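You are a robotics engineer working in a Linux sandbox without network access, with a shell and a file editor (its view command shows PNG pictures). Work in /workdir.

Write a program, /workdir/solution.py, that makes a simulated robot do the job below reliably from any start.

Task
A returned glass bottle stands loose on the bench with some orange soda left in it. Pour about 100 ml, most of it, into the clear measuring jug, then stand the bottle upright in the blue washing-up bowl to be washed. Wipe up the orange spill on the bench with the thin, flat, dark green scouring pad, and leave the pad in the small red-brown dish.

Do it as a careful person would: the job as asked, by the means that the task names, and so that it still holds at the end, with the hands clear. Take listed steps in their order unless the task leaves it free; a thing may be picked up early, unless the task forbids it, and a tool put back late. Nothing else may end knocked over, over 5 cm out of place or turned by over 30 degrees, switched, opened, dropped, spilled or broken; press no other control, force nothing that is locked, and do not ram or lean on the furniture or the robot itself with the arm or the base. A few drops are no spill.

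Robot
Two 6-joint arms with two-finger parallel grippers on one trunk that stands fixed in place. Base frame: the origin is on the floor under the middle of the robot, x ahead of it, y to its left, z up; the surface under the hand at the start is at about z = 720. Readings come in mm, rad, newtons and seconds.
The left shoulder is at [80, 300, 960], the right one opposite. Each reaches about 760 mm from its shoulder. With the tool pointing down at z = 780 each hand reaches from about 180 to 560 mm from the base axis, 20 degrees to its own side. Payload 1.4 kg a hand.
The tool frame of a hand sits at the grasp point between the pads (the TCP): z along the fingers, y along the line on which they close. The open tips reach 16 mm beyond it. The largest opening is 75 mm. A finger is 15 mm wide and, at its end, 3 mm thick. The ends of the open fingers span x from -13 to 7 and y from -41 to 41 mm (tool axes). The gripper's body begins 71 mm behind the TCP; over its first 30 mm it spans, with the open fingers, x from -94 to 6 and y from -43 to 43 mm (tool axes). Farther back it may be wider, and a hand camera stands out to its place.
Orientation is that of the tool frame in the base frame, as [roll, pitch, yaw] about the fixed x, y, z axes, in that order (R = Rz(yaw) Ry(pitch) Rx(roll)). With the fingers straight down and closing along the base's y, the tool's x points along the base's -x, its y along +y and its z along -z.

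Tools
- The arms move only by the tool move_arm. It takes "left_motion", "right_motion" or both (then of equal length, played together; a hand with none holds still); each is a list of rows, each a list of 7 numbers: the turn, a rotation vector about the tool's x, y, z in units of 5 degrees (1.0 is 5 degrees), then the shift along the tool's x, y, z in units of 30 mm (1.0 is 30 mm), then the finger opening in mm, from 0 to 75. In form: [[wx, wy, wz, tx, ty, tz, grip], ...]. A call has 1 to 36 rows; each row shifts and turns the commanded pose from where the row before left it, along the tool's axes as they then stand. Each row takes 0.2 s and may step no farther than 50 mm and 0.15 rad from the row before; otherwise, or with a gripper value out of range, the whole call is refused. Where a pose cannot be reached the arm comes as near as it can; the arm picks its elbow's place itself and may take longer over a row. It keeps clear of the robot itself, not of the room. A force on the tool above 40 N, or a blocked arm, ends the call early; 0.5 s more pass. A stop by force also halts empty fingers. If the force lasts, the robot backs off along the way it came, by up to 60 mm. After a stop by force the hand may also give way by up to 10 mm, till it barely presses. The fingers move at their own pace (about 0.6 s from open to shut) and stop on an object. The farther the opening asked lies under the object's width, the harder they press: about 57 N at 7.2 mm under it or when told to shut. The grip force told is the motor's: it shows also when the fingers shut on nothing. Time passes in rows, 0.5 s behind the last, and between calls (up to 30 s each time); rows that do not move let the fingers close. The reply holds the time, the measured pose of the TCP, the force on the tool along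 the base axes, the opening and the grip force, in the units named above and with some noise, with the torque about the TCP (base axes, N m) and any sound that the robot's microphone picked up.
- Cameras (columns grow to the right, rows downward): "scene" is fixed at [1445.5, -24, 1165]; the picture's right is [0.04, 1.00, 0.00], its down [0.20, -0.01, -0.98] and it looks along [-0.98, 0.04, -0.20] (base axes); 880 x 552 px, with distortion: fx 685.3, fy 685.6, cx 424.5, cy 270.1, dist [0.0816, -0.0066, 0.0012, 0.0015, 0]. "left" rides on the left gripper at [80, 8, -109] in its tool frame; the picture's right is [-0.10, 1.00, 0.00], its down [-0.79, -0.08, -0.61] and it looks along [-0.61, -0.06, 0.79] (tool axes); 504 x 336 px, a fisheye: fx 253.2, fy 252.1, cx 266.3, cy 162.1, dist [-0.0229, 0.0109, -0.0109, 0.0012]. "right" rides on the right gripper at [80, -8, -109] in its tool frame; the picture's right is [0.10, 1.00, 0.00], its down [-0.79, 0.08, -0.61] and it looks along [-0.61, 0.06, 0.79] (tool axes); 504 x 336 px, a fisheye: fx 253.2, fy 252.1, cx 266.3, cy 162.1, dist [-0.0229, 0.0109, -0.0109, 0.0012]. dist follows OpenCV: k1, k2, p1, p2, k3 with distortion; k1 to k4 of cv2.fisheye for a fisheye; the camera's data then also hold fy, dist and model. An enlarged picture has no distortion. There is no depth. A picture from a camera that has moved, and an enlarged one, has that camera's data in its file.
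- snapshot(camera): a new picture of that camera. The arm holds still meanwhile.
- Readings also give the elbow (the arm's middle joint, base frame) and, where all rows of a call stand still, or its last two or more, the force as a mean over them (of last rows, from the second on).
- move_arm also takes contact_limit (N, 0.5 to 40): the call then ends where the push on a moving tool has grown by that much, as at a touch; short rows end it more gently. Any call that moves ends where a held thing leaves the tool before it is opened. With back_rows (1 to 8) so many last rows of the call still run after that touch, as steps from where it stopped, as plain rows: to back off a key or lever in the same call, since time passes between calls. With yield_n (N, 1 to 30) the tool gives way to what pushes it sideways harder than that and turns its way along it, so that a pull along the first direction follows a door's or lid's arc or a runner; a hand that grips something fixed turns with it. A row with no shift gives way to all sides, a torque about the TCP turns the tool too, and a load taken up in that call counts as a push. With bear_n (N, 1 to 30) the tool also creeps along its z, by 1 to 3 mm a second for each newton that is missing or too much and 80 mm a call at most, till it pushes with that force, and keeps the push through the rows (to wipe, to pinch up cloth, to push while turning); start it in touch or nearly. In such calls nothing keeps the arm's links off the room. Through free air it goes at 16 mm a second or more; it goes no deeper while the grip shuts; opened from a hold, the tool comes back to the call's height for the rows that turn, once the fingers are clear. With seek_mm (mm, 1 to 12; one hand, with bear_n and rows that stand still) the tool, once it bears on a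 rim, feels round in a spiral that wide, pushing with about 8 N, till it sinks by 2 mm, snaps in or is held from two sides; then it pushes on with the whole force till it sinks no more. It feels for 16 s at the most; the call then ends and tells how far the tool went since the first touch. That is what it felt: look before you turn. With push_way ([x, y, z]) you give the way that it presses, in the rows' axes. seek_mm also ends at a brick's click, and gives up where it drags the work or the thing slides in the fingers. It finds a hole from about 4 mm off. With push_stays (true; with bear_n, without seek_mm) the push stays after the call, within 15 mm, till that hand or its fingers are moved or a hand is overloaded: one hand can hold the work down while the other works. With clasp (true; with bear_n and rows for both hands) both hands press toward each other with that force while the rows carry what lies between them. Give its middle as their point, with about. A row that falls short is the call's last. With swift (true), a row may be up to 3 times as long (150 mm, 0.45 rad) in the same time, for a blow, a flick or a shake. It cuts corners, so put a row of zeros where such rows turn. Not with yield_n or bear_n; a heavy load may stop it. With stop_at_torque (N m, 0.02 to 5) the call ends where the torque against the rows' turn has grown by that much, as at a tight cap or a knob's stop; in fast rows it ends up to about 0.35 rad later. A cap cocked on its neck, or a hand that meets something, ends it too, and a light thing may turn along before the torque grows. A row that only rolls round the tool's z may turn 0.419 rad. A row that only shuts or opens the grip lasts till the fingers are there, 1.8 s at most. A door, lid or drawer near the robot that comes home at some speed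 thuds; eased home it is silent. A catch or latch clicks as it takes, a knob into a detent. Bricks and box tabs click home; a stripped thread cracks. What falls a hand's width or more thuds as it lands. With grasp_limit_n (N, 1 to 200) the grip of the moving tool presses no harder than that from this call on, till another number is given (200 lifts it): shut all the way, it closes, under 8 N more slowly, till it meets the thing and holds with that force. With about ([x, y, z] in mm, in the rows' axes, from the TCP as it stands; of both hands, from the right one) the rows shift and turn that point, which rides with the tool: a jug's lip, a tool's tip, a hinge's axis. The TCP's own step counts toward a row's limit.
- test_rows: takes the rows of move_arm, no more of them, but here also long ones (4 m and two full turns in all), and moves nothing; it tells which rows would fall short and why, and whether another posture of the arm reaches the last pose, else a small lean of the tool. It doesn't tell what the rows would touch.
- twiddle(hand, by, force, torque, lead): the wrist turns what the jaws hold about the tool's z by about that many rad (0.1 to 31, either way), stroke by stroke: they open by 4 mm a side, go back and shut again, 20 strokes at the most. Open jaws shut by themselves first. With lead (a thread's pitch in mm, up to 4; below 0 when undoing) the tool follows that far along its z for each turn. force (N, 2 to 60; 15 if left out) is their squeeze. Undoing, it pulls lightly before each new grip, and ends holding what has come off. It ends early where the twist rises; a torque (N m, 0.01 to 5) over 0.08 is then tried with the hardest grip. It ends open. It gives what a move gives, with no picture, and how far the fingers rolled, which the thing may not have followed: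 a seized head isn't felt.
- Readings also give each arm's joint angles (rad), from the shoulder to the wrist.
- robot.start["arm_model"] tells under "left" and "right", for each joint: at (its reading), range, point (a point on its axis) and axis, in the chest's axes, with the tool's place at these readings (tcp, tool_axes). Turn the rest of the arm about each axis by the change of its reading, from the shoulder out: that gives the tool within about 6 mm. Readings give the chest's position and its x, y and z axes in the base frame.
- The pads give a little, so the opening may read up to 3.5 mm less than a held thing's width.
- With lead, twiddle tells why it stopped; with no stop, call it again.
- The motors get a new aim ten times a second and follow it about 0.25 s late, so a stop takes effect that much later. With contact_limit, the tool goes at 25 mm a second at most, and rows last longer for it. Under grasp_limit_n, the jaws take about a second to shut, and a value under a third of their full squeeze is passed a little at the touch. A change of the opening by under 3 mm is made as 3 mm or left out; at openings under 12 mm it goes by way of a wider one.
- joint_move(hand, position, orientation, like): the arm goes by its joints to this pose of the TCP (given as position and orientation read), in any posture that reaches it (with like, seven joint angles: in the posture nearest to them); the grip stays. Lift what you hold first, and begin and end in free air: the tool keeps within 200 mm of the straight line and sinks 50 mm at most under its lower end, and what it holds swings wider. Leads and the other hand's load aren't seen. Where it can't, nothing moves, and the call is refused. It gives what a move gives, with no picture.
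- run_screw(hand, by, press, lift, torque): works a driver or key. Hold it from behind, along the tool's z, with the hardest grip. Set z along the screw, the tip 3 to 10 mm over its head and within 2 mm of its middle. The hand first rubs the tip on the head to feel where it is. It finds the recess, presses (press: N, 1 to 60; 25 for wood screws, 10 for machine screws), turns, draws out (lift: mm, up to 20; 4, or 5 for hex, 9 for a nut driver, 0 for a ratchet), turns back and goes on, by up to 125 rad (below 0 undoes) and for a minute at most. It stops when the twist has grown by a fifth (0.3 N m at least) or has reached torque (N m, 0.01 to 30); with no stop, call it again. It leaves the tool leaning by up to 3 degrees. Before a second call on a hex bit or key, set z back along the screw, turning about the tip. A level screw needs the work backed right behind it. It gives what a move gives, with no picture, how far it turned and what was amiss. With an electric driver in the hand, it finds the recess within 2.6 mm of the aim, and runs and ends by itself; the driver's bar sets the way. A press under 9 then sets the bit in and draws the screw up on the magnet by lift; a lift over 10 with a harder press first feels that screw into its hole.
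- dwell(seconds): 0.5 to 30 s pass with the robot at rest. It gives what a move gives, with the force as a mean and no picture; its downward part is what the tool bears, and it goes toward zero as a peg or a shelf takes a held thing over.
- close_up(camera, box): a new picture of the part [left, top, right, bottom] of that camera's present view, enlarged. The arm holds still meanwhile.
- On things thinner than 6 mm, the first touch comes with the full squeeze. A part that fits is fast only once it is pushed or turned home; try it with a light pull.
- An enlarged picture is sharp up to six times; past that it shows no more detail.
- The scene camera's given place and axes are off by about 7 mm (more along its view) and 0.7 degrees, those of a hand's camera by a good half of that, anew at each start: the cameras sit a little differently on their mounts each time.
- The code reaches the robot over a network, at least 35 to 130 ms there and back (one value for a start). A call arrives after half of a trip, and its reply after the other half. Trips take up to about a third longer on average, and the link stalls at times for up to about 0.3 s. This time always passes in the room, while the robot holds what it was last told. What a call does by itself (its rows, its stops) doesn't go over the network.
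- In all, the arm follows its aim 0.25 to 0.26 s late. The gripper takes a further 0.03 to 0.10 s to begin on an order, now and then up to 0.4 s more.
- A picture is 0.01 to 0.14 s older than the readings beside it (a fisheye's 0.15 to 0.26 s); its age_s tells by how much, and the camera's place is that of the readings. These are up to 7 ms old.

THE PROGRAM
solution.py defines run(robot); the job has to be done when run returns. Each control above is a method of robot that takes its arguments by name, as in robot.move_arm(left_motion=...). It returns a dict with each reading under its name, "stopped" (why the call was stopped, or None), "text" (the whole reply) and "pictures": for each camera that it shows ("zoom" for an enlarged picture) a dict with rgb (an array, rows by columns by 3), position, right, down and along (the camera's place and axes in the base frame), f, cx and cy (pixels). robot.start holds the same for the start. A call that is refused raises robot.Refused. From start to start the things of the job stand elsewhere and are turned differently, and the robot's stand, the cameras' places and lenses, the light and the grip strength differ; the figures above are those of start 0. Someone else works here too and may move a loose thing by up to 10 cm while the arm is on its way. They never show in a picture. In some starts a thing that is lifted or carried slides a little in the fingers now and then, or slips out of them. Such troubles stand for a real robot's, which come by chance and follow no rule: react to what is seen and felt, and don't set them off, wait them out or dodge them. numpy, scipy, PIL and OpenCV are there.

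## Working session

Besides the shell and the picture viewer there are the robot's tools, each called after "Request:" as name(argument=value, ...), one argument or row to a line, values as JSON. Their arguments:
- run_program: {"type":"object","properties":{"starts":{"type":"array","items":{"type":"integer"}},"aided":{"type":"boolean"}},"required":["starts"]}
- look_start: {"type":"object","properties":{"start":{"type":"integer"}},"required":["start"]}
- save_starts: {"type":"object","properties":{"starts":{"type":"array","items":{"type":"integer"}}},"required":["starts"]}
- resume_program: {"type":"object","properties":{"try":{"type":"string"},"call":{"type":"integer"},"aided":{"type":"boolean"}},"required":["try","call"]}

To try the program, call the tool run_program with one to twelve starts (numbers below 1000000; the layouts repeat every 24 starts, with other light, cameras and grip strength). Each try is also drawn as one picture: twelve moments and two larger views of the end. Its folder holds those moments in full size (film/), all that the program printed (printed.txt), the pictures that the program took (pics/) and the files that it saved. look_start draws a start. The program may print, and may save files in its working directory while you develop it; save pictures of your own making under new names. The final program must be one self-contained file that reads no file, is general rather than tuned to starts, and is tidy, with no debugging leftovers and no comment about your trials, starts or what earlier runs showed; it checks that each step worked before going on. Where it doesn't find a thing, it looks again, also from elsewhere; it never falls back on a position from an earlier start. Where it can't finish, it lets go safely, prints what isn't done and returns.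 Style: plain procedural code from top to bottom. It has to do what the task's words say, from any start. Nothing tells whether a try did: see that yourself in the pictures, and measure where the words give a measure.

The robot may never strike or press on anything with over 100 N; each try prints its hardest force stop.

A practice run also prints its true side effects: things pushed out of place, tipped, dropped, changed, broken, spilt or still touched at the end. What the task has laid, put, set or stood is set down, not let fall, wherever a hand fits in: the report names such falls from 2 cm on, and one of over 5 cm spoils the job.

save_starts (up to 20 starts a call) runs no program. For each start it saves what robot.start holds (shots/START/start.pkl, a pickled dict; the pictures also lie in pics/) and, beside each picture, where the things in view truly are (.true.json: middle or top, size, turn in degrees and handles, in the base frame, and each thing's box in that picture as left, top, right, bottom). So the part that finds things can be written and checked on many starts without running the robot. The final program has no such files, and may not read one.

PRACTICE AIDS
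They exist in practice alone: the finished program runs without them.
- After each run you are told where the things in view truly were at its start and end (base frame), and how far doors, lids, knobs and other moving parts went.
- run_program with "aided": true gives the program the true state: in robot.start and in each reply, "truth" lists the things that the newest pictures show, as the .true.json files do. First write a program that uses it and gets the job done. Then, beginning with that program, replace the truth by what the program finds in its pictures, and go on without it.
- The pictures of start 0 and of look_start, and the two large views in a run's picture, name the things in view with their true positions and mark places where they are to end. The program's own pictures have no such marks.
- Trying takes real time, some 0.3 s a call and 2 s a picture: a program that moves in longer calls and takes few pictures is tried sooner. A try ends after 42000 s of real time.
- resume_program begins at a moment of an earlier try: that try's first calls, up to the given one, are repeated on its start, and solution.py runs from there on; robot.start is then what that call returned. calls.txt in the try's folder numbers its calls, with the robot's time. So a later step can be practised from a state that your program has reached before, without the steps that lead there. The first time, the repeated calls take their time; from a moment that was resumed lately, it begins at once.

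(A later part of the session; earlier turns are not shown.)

```bash
cd /workdir; ls; wc -l src/*.py; cat exp.sh; cat src/head.py
```

```text
__pycache__
brief.sh
dev
exp.sh
last.sh
pics
runs
shots
solution.py
src
start0
  214 src/arm.py
  174 src/arm_old.py
  198 src/camera.py
   44 src/camera_old.py
   53 src/devtools.py
   64 src/head.py
   13 src/head_old.py
  324 src/job.py
  225 src/things.py
 1309 total
#!/bin/bash
# dev build: exp.sh DRY(0/1) PICS(0/1) steps...
cd /workdir; d=$1; p=$2; shift 2
(cat src/head.py src/devtools.py; echo "DEV_DRY=$d; DEV_PICS=$p; DEV_STEPS='$*'.split()"; cat src/arm.py src/camera.py src/things.py src/job.py) > solution.py; python3 -m py_compile solution.py; python3 -m pyflakes solution.py 2>/dev/null | head
import functools

import cv2
import numpy as np
from scipy.optimize import least_squares
from scipy.spatial.distance import cdist
from scipy.spatial.transform import Rotation

UP = np.array([0.0, 0.0, 1.0])
BENCH = 720.0
OPEN = 75.0
JOINTS = [0, 1, 3, 4, 5, 6]
STIFFNESS = np.array([80, 80, 80, 10, 10, 10.0])
TRIM_LIMIT = np.array([0.02, 0.05, 0.05, 0.07, 0.04, 0.04])
ELBOW_STRAIGHT, ELBOW_BENT = 0.3, 0.55
TRAVEL_HEIGHT = {"left": 990.0, "right": 880.0}
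FINGER = np.array([[-13, -3, 17], [8, -3, 17], [8, 6, 17], [12, -3, -60], [12, 27, -60], [-40, -3, -60], [-40, 36, -60.0]])
BENCH_COLOUR = np.array([1.0, 0.827, 0.694])
MATCH_NOISE = 0.004
FIRST_SPREAD = np.array([0.08, 0.08, 0.08, 10, 10, 10])
LATER_SPREAD = np.array([0.02, 0.02, 0.02, 6, 6, 6])
CELL = 2.0
SODA_ON_BENCH = ((9, 19), (105, 185))
SODA_IN_JUG = ((5, 22), (110, 255))
JUG_RADIUS, JUG_FLOOR = 50.0, 5.0
BOTTLE_HEIGHT, SEAL_HEIGHT, BOTTLE_WEIGHT = 228.0, 207.0, 4.4
BOWL_RIM, BOWL_FLOOR = 150.0, 4.0
WANTED_ML = 100.0
state = {}

# Outlines as (length, width, corner radius, height) from the foot up; colours as ranges of hue and
# saturation; reach as the circle (x, y, radius) in which the arms can work with the thing.
THINGS = {
    "bottle": dict(levels=[(58, 58, 29, 40), (58, 58, 29, 64)], gaps=8,
                   colour=((19, 34), (130, 255)), reach=(450, 100, 330), shown=0.7, rating=0.3),
    "jug": dict(levels=[(94, 94, 47, 0), (122, 122, 61, 145)], colour=((-30, 150), (0, 50)),
                reach=(650, 0, 230), shown=0.3, rating=0.6, **{"not": ((4, 24), (51, 130))}),
    "bowl": dict(levels=[(275, 228, 45, 0), (333, 292, 72, 138), (360, 320, 85, 138), (354, 314, 82, 150)],
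                 colour=((103, 132), (45, 255)), reach=(700, 250, 300), shown=0.5, rating=0.5),
    "pad": dict(levels=[(123, 88, 2, 0), (123, 88, 2, 5)],
                colour=((45, 84), (40, 170)), reach=(500, -150, 380), shown=0.7, rating=0.6),
    "dish": dict(levels=[(120, 62, 28, 0), (167, 94, 40, 30)],
                 colour=((-12, 7), (90, 215)), reach=(420, -250, 280), shown=0.6, rating=0.5),
}

# Where the hands first look from: (azimuth, pitch, position).
SURVEY = {
    "left": [(-35, 80, (380, 280, 1000)), (-25, 62, (400, 200, 1020)), (-5, 52, (470, 260, 1030))],
    "right": [(-20, 88, (420, -190, 960)), (30, 63, (490, -200, 950)), (30, 80, (430, -200, 970))],
}
MORE_STATIONS = {
    "left": [(-40, 88, (300, 220, 1000)), (-85, 58, (450, 90, 1000)), (10, 75, (400, 320, 1010))],
    "right": [(-50, 70, (470, -150, 990)), (50, 88, (340, -200, 980)), (50, 48, (500, -130, 1000))],
}

# Stations as (pitch, distance back, height above the bench, azimuth).
JUG_LOOKOUT = (50, 190, 180, 45)
JUG_CLOSE = (42, 170, 52, 45)
MOUTH_OVER_JUG = np.array([4.0, 8.0, 236.0])
WRIST_AXIS = np.array([-43.0, 0, 0])
MOST_ROLL = 36.0
POUR_LAG = 1.0
BOTTLE_SHAPE = np.array([(36 * np.cos(a), 36 * np.sin(a), z) for a in np.arange(0, 6.2, 0.4) for z in (-8, 200)])
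PAD_BUNCH = np.array([(x, y, z) for x in (-30, 50) for y in (-35, 35) for z in (0, 35)], float)
```

```bash
cd /workdir; cat src/job.py
```

```text
# --------------------------------------------------------------- the bottle

def take_bottle(stations, pitch, height, widths, weight):
    """Grip the standing bottle at this height and lift it a little."""
    bottle = close_in("bottle", stations)
    settle("left")
    R, p = first_in_reach("left", [aim("left", bottle, pitch + more, 0, height) for more in (0, 3, -5)])
    move("left", [(R, p)], step=12)
    settle("left")
    move("left", [], grip=0, rest=4)
    require(widths[0] < opening("left") < widths[1], "the fingers missed the bottle")
    R_held, p_held = tool_pose("left")
    state["left"]["load"] = (placed(BOTTLE_SHAPE, at_height(p_held, 0)) - p_held) @ R_held
    state["hold"] = dict(pitch=np.degrees(np.arcsin(-R[2, 2])), height=p_held[2] - BENCH, home=p_held)
    move("left", [(R, p + 60 * UP)], step=12, force=-weight * UP, ramp=5)
    if opening("left") < widths[0]:
        state["left"]["load"] = None
        raise RuntimeError("the bottle slipped out")
    dev_bottle("lifted")  # DEV


def bottle_at(place, height, back=0, lean=0):
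    """The hand's pose that holds the bottle upright with its foot so high above a place on the bench."""
    return aim("left", place, state["hold"]["pitch"] + lean, back, state["hold"]["height"] + height)


def stand_bottle(place, floor):
    """Lower the bottle till the floor bears it, let go and draw the hand back."""
    move("left", [bottle_at(place, floor + 25)], step=15)
    settle("left")
    dev_bottle("over floor")  # DEV
    R, p = bottle_at(place, floor)
    move("left", [(R, p - 3 * UP)], step=6)
    move("left", [], force=0.5 * UP, ramp=5, rest=2)
    dev_bottle("on floor")  # DEV
    reached = tool_pose("left")[1]
    require(abs(reached[2] - p[2]) < 20 and apart(reached, p) < 25, "the bottle doesn't stand on the floor")
    move("left", [], grip=OPEN, force=np.zeros(3), ramp=1, rest=3)
    state["left"]["load"], state["places"]["bottle"] = None, at_height(reached, 0)
    dev_bottle("let go")  # DEV
    move("left", [(R, p - 75 * R[:, 2])], step=12)
    state["left"]["trim"] = np.zeros(6)


def way_to_pour(jug):
    """Poses that tip the bottle to the right till its mouth is over the jug and no soda runs yet."""
    upright = pointing(0, state["hold"]["pitch"])
    tipped = turn(heading(0) * np.radians(80))
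    p = at_height(jug, BENCH) + MOUTH_OVER_JUG - (BOTTLE_HEIGHT - state["hold"]["height"]) * tipped @ UP
    return [(turn(heading(0) * np.radians(tilt)) @ upright, p - back * heading(0) + rise * UP)
            for tilt, back, rise in ((30, 110, 80), (65, 50, 50), (76, 0, 17), (80, 0, 0))]


def rolled(pose, degrees):
    """The left hand's pose after its last joint alone has turned by so much."""
    R, p = pose
    R_read = R @ turn(-state["left"]["error"][:3])
    pivot, T = p + R_read @ WRIST_AXIS, turn(R_read[:, 2] * np.radians(degrees))
    return T @ R, pivot + T @ (p - pivot)


def read_jug(view):
    """Millilitres in the jug, from an enlarged picture of the part of this view that shows its foot."""
    jug = place_of("jug")
    column, row = project(view, at_height(jug, BENCH + 15))
    box = [int(column - 60), int(row - 60), int(column + 60), int(row + 60)]
    reply = state["robot"].close_up(camera="right", box=box)
    keep(reply, "zright")  # DEV
    return soda_in_jug(make_view("right", reply["pictures"]["zoom"]), jug)


def pour_by_level(start, view):
    """Tip the bottle degree by degree, more slowly as the jug's level nears the amount wanted."""
    roll, poured = 0.0, read_jug(view)
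    for _ in range(4):
        if poured > WANTED_ML - 7:
            break
        flow, idle = 0.0, 0
        while poured + flow * POUR_LAG < WANTED_ML - 1 and idle < 6:
            if flow < np.clip((WANTED_ML - poured) / 5, 2, 6):
                idle += roll >= MOST_ROLL
                roll = min(roll + 1, MOST_ROLL)
            then, before = state["reply"]["time"], poured
            move("left", [rolled(start, roll)], swing=0.06)
            poured = read_jug(view)
            flow = max(0.0, 0.5 * flow + 0.5 * (poured - before) / (state["reply"]["time"] - then))
            dlog("   pour", roll, round(poured), round(flow, 1))  # DEV
        dev_bottle("poured")  # DEV
        move("left", [rolled(start, -3)], rest=10)
        roll, poured = max(roll - 3, 0), read_jug(view)
        dlog("   calm", round(poured, 1))  # DEV
    return poured


def pour_soda():
    place_of("jug")
    go_to_station("right", *SURVEY["right"][-1])
    take_bottle([(62, 110, 290), (34, 70, 137)], pitch=22, height=92, widths=(50, 63), weight=BOTTLE_WEIGHT + 1)
    home, error = state["hold"]["home"], state["left"]["error"]
    lifted = [bottle_at(home, 100), bottle_at(home, 190, lean=8)]
    move("left", lifted, step=15)
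    for _ in range(4):
        way = way_to_pour(close_in("jug", [JUG_LOOKOUT]))
        move("left", way, step=15, swing=0.06)
        settle("left")
        move("right", [aim("right", place_of("jug"), *JUG_CLOSE)], step=18)
        settle("right")
        view = look("right")
        if still_there("jug", view, 15):
            break
        move("left", way[2::-1], step=15, swing=0.06)
        withdraw("right", back=20)
    else:
        raise RuntimeError("the jug doesn't stay in its place")
    dev_pour("ready")  # DEV
    poured = pour_by_level(way[-1], view) if not DEV_DRY else 100
    dev_pour("done")  # DEV
    move("left", way[2::-1], step=15, swing=0.06, force=-(BOTTLE_WEIGHT + DEV_DRY) * UP, ramp=3)
    withdraw("right", back=20)
    go_to_station("right", *SURVEY["right"][-1])
    state["left"]["error"] = error  # DEV
    move("left", lifted[::-1], step=15, swing=0.06)
    stand_bottle(home, 0)
    withdraw("left", back=0)
    require(abs(poured - WANTED_ML) < 20, f"the jug holds {poured:.0f} ml")
    print(f"The jug holds {poured:.0f} ml.")


def put_bottle_in_bowl():
    place_of("bowl")
    go_to_station("right", *SURVEY["right"][-1])
    take_bottle([(62, 110, 290), (50, 130, 215)], pitch=35, height=188, widths=(28, 46), weight=BOTTLE_WEIGHT + DEV_DRY)
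    home, clear = state["hold"]["home"], BOWL_RIM + 30
    move("left", [first_in_reach("left", [bottle_at(home, clear, back) for back in (0, 30, 60, 90)])], step=15)
    for _ in range(4):
        bowl = place_of("bowl")
        spot = at_height(bowl, 0) - 85 * heading(bearing("left", bowl))
        move("left", [bottle_at(spot, clear, back=165)], step=12, swing=0.04)
        settle("left", within=6)
        dev_bottle("before rim")  # DEV
        go_to_station("right", *MORE_STATIONS["right"][-1])
        if not still_there("bowl", look("right"), 25):
            continue
        spot = at_height(place_of("bowl"), 0) - 85 * heading(bearing("left", place_of("bowl")))
        move("left", [bottle_at(spot, clear, back=55)], step=12, rest=1)
        dev_bottle("over bowl")  # DEV
        if still_there("bowl", look("right"), 15):
            break
    else:
        raise RuntimeError("the bowl doesn't stay in its place")
    move("left", [bottle_at(spot, 80, back=15)], step=12)
    stand_bottle(spot, BOWL_FLOOR)
    withdraw("left", back=50)
    move("left", [aim("left", spot, 55, 200, 320)], rest=2)
    seal = facing(look("left"), at_height(state["places"]["bottle"], BENCH + BOWL_FLOOR + SEAL_HEIGHT), 50)
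    dlog("   seal", coloured(seal, (5, 20), (120, 255)).mean()); dev_bottle("end")  # DEV
    require(coloured(seal, (5, 20), (120, 255)).mean() > 0.03, "the bottle doesn't stand upright in the bowl")


# ------------------------------------------------------------------ the pad

def check_pad_held():
    if opening("right") < 1.5:
        state["right"]["load"] = None
        raise RuntimeError("the fingers don't hold the pad")


def take_pad():
    """Press the open fingers on the pad and pinch it up."""
    if state["right"]["load"] is not None:
        return
    pad = close_in("pad", [(56, 70, 130), (48, 35, 60)])
    move("right", [aim("right", pad, 48, 12, 35)])
    settle("right")
    move("right", [aim("right", pad, 48, 10, 20)], step=6, rest=2)
    move("right", [], force=6 * UP, ramp=4, rest=2)
    move("right", [], grip=0, rest=3)
    state["right"]["load"], state["hold"] = PAD_BUNCH, dict(home=pad, turn=pad[2] - bearing("right", pad))
    move("right", [aim("right", pad, 48, 30, 70)], step=10, force=np.zeros(3), ramp=3, rest=1)
    dlog("   pad held", opening("right"))  # DEV
    check_pad_held()


def watch(place):
    """Bring the left hand to where it overlooks the bench from this place on to the right."""
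    spot = at_height(place, 0) + [-20, 190, 0]
    move("left", [aim("left", spot, 58, 0, 210, azimuth=-80)], rest=2)
    return look("left")


def wipe_over(wet):
    """Press the pad on the middle of these wet points and rub round their outline in widening loops."""
    middle, dish = wet.mean(0), place_of("dish")
    azimuth = bearing("right", middle)
    directions = np.array([heading(angle) for angle in range(0, 360, 30)])
    extent = np.maximum(((wet - middle) @ directions.T).max(0), 20)
    rim = placed(shape_of("dish")[-1], dish)[:, :2]
    path = []
    for share in (0.5, 0.9, 0.9, 0.5):
        for direction, reach in zip(directions, extent):
            while reach > 5 and cdist([(middle + share * reach * direction)[:2]], rim).min() < 35:
                reach -= 4
            path.append(aim("right", middle + share * reach * direction, 53, 0, 20, azimuth))
    move("right", [aim("right", middle, 53, 0, 60)], step=18)
    settle("right")
    move("right", [aim("right", middle, 53, 0, 20)], step=6)
    move("right", [], force=4 * UP, ramp=3, rest=4)
    move("right", [*path, aim("right", middle, 53, 0, 20)], step=12)
    move("right", [aim("right", middle, 53, 0, 85)], step=10, force=np.zeros(3), ramp=2)
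    check_pad_held()


def wipe_spill():
    spill = place_of("spill")
    view = watch(spill.mean(0))
    still_there("dish", view, 15)
    wet, _ = soda_left(view, spill)
    dlog("   spill", len(spill) * 4, spill.mean(0), "now", len(wet) * 4, wet.mean(0))  # DEV
    place_of("dish")
    take_pad()
    wet = np.vstack([wet, spill])
    for _ in range(4):
        wipe_over(wet)
        move("right", [aim("right", spill.mean(0) - [0, 110, 0], 53, 0, 85)], step=18, rest=1)
        wet, shown = soda_left(look("left"), spill)
        dlog("   wet", len(wet) * 4, shown); dev_spill(spill)  # DEV
        if len(wet) * CELL ** 2 < 60 and shown > 0.6:
            return
        wet = wet if len(wet) else spill
    raise RuntimeError("some soda is left on the bench")


def over_dish(dish, height):
    """The pose that holds the pad along the dish, so high above the bench."""
    azimuth = (dish[2] - state["hold"]["turn"] + 125) % 180 - 125
    return first_in_reach("right", [aim("right", dish, 65, 0, height, np.clip(azimuth, -limit, 40))
                                    for limit in (105, 90, 75, 60, 30)])


def put_pad_in_dish():
    take_pad()
    for _ in range(4):
        move("right", [over_dish(place_of("dish"), 90)], step=18, rest=2)
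        look("right")
        if still_there("dish", look("left"), 12):
            break
    else:
        raise RuntimeError("the dish doesn't stay in its place")
    dish = place_of("dish")
    move("right", [over_dish(dish, 65)])
    settle("right")
    move("right", [over_dish(dish, 25)], step=6)
    move("right", [], force=1.5 * UP, ramp=2, rest=2)
    dev_pad("down")  # DEV
    move("right", [], grip=45, rest=3)
    state["right"]["load"] = None
    move("right", [over_dish(dish, 70)], step=8, force=np.zeros(3), ramp=2)
    R, p = over_dish(dish, 150)
    move("right", [(R, p - 50 * np.cross(R[:, 1], UP))], grip=OPEN, rest=2)
    dev_pad("left")  # DEV
    near = facing(look("right"), at_height(dish, BENCH + 15), 300)
    green, red = (coloured(near, *THINGS[name]["colour"]) for name in ("pad", "dish"))
    inside = outline(near, "dish", dish)
    dlog("   in dish", (green | red)[inside].mean(), green[inside].mean(), grown(inside, 6)[green].mean())  # DEV
    if not ((green | red)[inside].mean() > 0.7 and green[inside].mean() > 0.25 and grown(inside, 6)[green].mean() > 0.8):
        state["places"]["dish"] = None
        raise RuntimeError("the pad doesn't lie in the dish")


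# ------------------------------------------------------------------ the job

def recover():
    """After a trouble: stand a held bottle back on the bench, open the empty hands and take both clear."""
    if state["left"]["load"] is not None:
        home, (R, p) = state["hold"]["home"], state["left"]["goal"]
        R_home, p_home = bottle_at(home, BOWL_RIM + 45)
        move("left", [(R_home, at_height(p, p_home[2])), (R_home, p_home)], step=12, swing=0.05)
        stand_bottle(home, 0)
    for hand in ("left", "right"):
        arm = state[hand]
        move(hand, [], grip=OPEN if arm["load"] is None else None, force=np.zeros(3), ramp=1, rest=3)
        withdraw(hand)
        arm["sent"], arm["goal"], arm["trim"] = read_pose(hand), tool_pose(hand), np.zeros(6)


def lay_pad_down():
    if state["right"]["load"] is not None:
        move("right", [aim("right", state["hold"]["home"], 48, 10, height) for height in (90, 22)], step=12)
        move("right", [], grip=OPEN, rest=3)
        state["right"]["load"] = None
        withdraw("right")


def went_well(step):
    try:
        step()
    except (RuntimeError, state["robot"].Refused) as trouble:
        print(f"Trouble in {step.__name__}: {trouble}.")
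        dlog("TROUBLE", step.__name__, trouble)  # DEV
        return False
    return True


def run(robot):
    set_up(robot)
    steps = [(survey, "look over the bench"),
             (pour_soda, "pour about 100 ml into the jug"),
             (put_bottle_in_bowl, "stand the bottle in the bowl"),
             (wipe_spill, "wipe up the spill"),
             (put_pad_in_dish, "leave the pad in the dish")]
    steps = [s for s in steps if s[0].__name__ in DEV_STEPS + ["survey"]]  # DEV
    for k, (step, _) in enumerate(steps):
        for _ in range(4):
            dlog("=====", step.__name__, state["reply"]["time"])  # DEV
            if went_well(step):
                break
            went_well(recover) or went_well(recover)
        else:
            went_well(lay_pad_down)
            print("Not done: " + "; ".join(words for _, words in steps[k:]) + ".")
            return
    print("The job is done.")
```

```bash
cd /workdir; cat src/arm.py src/devtools.py
```

```text
# ---------------------------------------------------------------- arm model

def require(condition, trouble):
    if not condition:
        raise RuntimeError(trouble)


def turn(vector):
    """Rotation matrix of a rotation vector."""
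    return cv2.Rodrigues(np.asarray(vector, float))[0]


def turn_between(first, second):
    """Rotation vector (base axes) that takes one orientation to another."""
    return Rotation.from_matrix(second @ first.T).as_rotvec()


def heading(degrees):
    return np.array([np.cos(np.radians(degrees)), np.sin(np.radians(degrees)), 0.0])


def at_height(point, z):
    return np.array([point[0], point[1], z], float)


def apart(first, second):
    """Level distance between two places."""
    return np.hypot(first[0] - second[0], first[1] - second[1])


def pointing(azimuth, pitch):
    """Tool orientation: fingers along this azimuth, pitched down, closing level."""
    along = heading(azimuth) * np.cos(np.radians(pitch)) - UP * np.sin(np.radians(pitch))
    across = heading(azimuth + 90)
    return np.column_stack([np.cross(across, along), across, along])


def bearing(hand, point):
    """Azimuth of a point as seen from the arm's first joint."""
    foot = state[hand]["model"]["point"][0]
    return np.degrees(np.arctan2(point[1] - foot[1], point[0] - foot[0]))


def forward(hand, q):
    """Tool orientation, position and Jacobian at these joint angles."""
    model = state[hand]["model"]
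    R, shift = np.eye(3), np.zeros(3)
    axes, points = [], []
    for axis, point, angle in zip(model["axis"], model["point"], q - model["at"]):
        axes.append(R @ axis)
        points.append(R @ point + shift)
        step = turn(axis * angle)
        shift = shift + R @ (point - step @ point)
        R = R @ step
    p = R @ model["tcp"] + shift
    axes = np.array(axes)
    return R @ model["tool"], p, np.vstack([np.cross(axes, p - np.array(points)).T, axes.T])


def inverse(hand, R, p, q):
    """Joint angles near q for a pose, and by how many mm they miss it."""
    low, high = state[hand]["model"]["range"].T
    weight = np.array([1, 1, 1, 300, 300, 300.0])
    for _ in range(40):
        R_now, p_now, jacobian = forward(hand, q)
        miss = np.r_[p - p_now, turn_between(R_now, R)] * weight
        if np.linalg.norm(miss) < 0.02:
            break
        A = jacobian * weight[:, None]
        step = np.linalg.solve(A.T @ A + 40 * np.eye(6), A.T @ miss)
        A = A * ~(((q <= low) & (step < 0)) | ((q >= high) & (step > 0)))
        step = np.linalg.solve(A.T @ A + 40 * np.eye(6), A.T @ miss)
        q = np.clip(q + step * min(1, 0.3 / (np.abs(step).max() + 1e-9)), low, high)
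        if np.abs(step).max() < 1e-5:
            break
    return q, np.linalg.norm(miss)


def in_reach(hand, pose):
    q, miss = inverse(hand, *pose, state[hand]["model"]["at"])
    return miss < 2 and q[2] > ELBOW_BENT


def aim(hand, point, pitch, back, height, azimuth=None):
    """The pose that heads for a place on the bench, from so far back and so high above it."""
    azimuth = bearing(hand, point) if azimuth is None else azimuth
    return pointing(azimuth, pitch), at_height(point, BENCH + height) - back * heading(azimuth)


def first_in_reach(hand, poses):
    for pose in poses:
        if in_reach(hand, pose):
            return pose
    raise RuntimeError(f"the {hand} hand can't reach far enough")


def read_pose(hand):
    reply = state["reply"]
    R = Rotation.from_euler("xyz", reply[hand + "_orientation"]).as_matrix()
    return R, np.array(reply[hand + "_position"], float)


def read_joints(hand):
    return np.array(state["reply"][hand + "_joint angles"])[JOINTS]


def tool_pose(hand):
    """Where the tool truly is: the reading, and the error that the hand's last picture showed."""
    R, p = read_pose(hand)
    return R @ turn(state[hand]["error"][:3]), p + state[hand]["error"][3:]


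def opening(hand):
    return state["reply"][hand + "_grip_width"]


def set_up(robot):
    state.clear()
    state.update(robot=robot, reply=robot.start, map=[], places={})
    chest = np.array(robot.start["chest position"])
    for hand in ("left", "right"):
        given = robot.start["arm_model"][hand]
        model = {key: np.array(given[key], float)[JOINTS] for key in ("at", "range", "point", "axis")}
        model["axis"] /= np.linalg.norm(model["axis"], axis=1, keepdims=True)
        model["point"] += chest
        model["tcp"] = given["tcp"] + chest
        model["tool"] = Rotation.from_matrix(np.array(given["tool_axes"]).T).as_matrix()
        model["range"][2, 0] = ELBOW_STRAIGHT
        R, p = read_pose(hand)
        state[hand] = dict(model=model, sent=(R, p), goal=(R, p), grip=OPEN, force=np.zeros(3),
                           trim=np.zeros(6), error=np.zeros(6), balance=1.0, load=None)


# ------------------------------------------------------------------- moving

def command_for(hand, R, p, force, q):
    """The pose to command so that the soft arm, under this outer force, rests at (R, p)."""
    arm = state[hand]
    q, _ = inverse(hand, R @ turn(-arm["error"][:3]), p - arm["error"][3:], q)
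    sag = forward(hand, q)[2][:3].T @ force / 1000 / STIFFNESS
    R_sent, p_sent, _ = forward(hand, np.clip(q - sag + arm["trim"], *arm["model"]["range"].T))
    return R_sent, p_sent, q


def move(hand, poses, step=25.0, swing=0.1, grip=None, force=None, ramp=0, rest=0, **options):
    """Go through the poses in straight lines.

    force is the outer force on the tool (a load's weight, the bench's push) that the arm is to
    bear; a change of it is spread over the first ramp rows, or else over the whole way.
    """
    arm = state[hand]
    arm["grip"] = arm["grip"] if grip is None else grip
    R0, p0 = arm["goal"]
    path = [(R0, p0)] * ramp
    for R1, p1 in poses:
        spin = turn_between(R0, R1)
        count = int(max(1, np.ceil(np.linalg.norm(p1 - p0) / step), np.ceil(np.linalg.norm(spin) / swing)))
        path += [(turn(spin * k / count) @ R0, p0 + (p1 - p0) * k / count) for k in range(1, count + 1)]
        R0, p0 = R1, p1
    before = arm["force"]
    arm["force"] = before if force is None else np.asarray(force, float)
    q, rows, sent = read_joints(hand), [], []
    R0, p0 = arm["sent"]
    for k, (R, p) in enumerate(path):
        share = min(1, (k + 1) / (ramp or len(path)))
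        R1, p1, q = command_for(hand, R, p, before + share * (arm["force"] - before), q)
        spin, shift = turn_between(R0, R1), p1 - p0
        count = int(max(1, np.ceil(np.linalg.norm(shift) / 45), np.ceil(np.linalg.norm(spin) / 0.14)))
        for _ in range(count):
            rows.append([*np.degrees(R0.T @ spin / count) / 5, *(R0.T @ shift / count / 30), arm["grip"]])
            R0, p0 = turn(spin / count) @ R0, p0 + shift / count
            sent.append((R0, p0))
    rows += [[0, 0, 0, 0, 0, 0, arm["grip"]]] * rest
    sent += [(R0, p0)] * rest
    arm["goal"] = path[-1] if path else arm["goal"]
    for k in range(0, len(rows), 36):
        batch = [[float(value) for value in row] for row in rows[k:k + 36]]
        reply = state["reply"] = state["robot"].move_arm(**{hand + "_motion": batch}, **options)
        arm["sent"] = sent[k + len(batch) - 1]
        log_move(hand, reply)  # DEV
        if reply["stopped"]:
            if "left the tool" in reply["stopped"]:
                arm["load"], arm["force"] = None, np.zeros(3)
            arm["goal"], arm["trim"] = tool_pose(hand), np.zeros(6)
            arm["sent"] = command_for(hand, *arm["goal"], np.minimum(arm["force"], 0), read_joints(hand))[:2]
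            raise RuntimeError(f"the {hand} arm stopped: {reply['stopped']}")


def settle(hand, within=2.5, tries=3):
    """Take up what the joints' friction leaves between the goal and the reading."""
    arm = state[hand]
    for _ in range(tries):
        R, p = tool_pose(hand)
        R_goal, p_goal = arm["goal"]
        miss = np.r_[p_goal - p, turn_between(R, R_goal)]
        if np.linalg.norm(miss[:3]) < within and np.linalg.norm(miss[3:]) < within / 200:
            return
        q = read_joints(hand)
        R_model, p_model, _ = forward(hand, q)
        wanted, _ = inverse(hand, turn(miss[3:]) @ R_model, p_model + miss[:3], q)
        arm["trim"] = np.clip(arm["trim"] + wanted - q, -TRIM_LIMIT, TRIM_LIMIT)
        move(hand, [arm["goal"]], rest=1)



def go_to_station(hand, azimuth, pitch, place):
    move(hand, [(pointing(azimuth, pitch), np.array(place, float))], rest=2)


def withdraw(hand, back=70):
    """Draw the hand back along its fingers, then up to the height at which it travels."""
    R, p = state[hand]["goal"]
    p = p - back * R[:, 2]
    move(hand, [(R, p), (R, at_height(p, max(p[2], TRAVEL_HEIGHT[hand])))], step=18)
import pickle, sys
np.set_printoptions(precision=2,suppress=True,linewidth=190)
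_D={'n':0,'log':[]}
def dlog(*a):
    with open('dev.txt','a') as f: print(*a,file=f)
def tr(name,r=None):
    for t in (r or state['reply']).get('truth',[]):
        if t['name']==name: return t
def brief(t):
    if t is None: return ''
    return f"{t['centre']} tilt {t.get('tilt')} yaw {t.get('yaw')} {t.get('own_corners','')} {t.get('lies_open','')}"
def log_move(hand,r):
    R,p=tool_pose(hand); Rg,pg=state[hand]['goal']
    extra=[l[:220] for l in r['text'].split('\n') if not any(l.startswith(a) for a in ('left_','right_','time','chest','left joints','right joints','truth'))]
    dq=read_joints(hand)-inverse(hand,*state[hand]['sent'],read_joints(hand))[0]
    f=lambda v,n=0:' '.join(f'{x:.{n}f}' for x in v)
    extra=[e for e in extra if not e.startswith('stops so far')]
    dlog(f"t={r['time']} {hand[0]} p={f(p)} err={f(p-pg)} / {f(np.degrees(turn_between(Rg,R)),1)} j4={dq[3]:.3f} q3={read_joints(hand)[2]:.2f} F={f(r[hand+'_ft_force'])} w={r[hand+'_grip_width']}",extra or '',brief(tr(_D.get('watch','spare bottle'),r)))
def keep(r,name):
    _D['n']+=1
    pickle.dump({**state['reply'],**r,'errors':{h:state[h]['error'] for h in('left','right')},'balance':{h:state[h]['balance'] for h in('left','right')}},open(f"v{_D['n']:03d}_{name}.pkl",'wb'))
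    dlog(f"   pic v{_D['n']:03d}_{name}")
    return r
def snap(cam,name=''): return keep(state['robot'].snapshot(camera=cam),cam+name)
def zoom(cam,box,name=''): return keep(state['robot'].close_up(camera=cam,box=[int(b) for b in box]),'z'+cam+name)
def truth(name): return tr(name,state['robot'].start)
def jug_axis(t):
    a=np.radians(t['yaw']); return np.r_[np.array(t['centre'][:2])-18.5*np.array([np.cos(a),np.sin(a)]),720.]
def zoom_scene(P,half,name=''):
    u,v=project(state['robot'].start['pictures']['scene'],P)
    u=np.clip(u,half*1.6,880-half*1.6); v=np.clip(v,half,552-half)
    return zoom('scene',[u-half*1.6,v-half,u+half*1.6,v+half],name)
TRUE={'bottle':'spare bottle','jug':'measuring jug','bowl':'washing up bowl','pad':'scouring pad','dish':'soap dish'}
def log_find(name,pose,rating):
    t=tr(TRUE[name]); tp=None if t is None else (jug_axis(t)[:2] if name=='jug' else np.array(t['centre'][:2]))
    dlog('   find',name,pose,round(rating,2),'' if tp is None else f"true {tp} {t.get('yaw')}")
def dev_bottle(tag):
    t=tr('spare bottle')
    if t is None: return
    R,p=tool_pose('left'); dlog('   BOTTLE',tag,t['centre'],'tilt',t['tilt'],'foot/top',t['foot_top_z'],'in tool',R.T@(np.array(t['centre'])-p))
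def dev_survey():
    s=state['places']['spill']; dlog('spill',None if s is None else (len(s)*4,s.mean(0)))
def dev_pour(tag):
    if not DEV_PICS: return
    snapshot('left')
    if tag=='ready': zoom_scene(at_height(state['places']['jug'],850)+[0,60,0],130,'_'+tag)
def dev_spill(spill):
    if not DEV_PICS: return
    u,v=project(snapshot('left'),spill.mean(0)); v=max(v,60); zoom('left',[u-60,v-60,u+60,v+60],'_spill')
def dev_pad(tag):
    t=tr('scouring pad'); d=tr('soap dish')
    if t and d: dlog('   PAD',tag,t['centre'],t.get('top_z'),t.get('lies_open'),'dish',d['centre'],d['yaw'])
    if DEV_PICS: snapshot('left')
```

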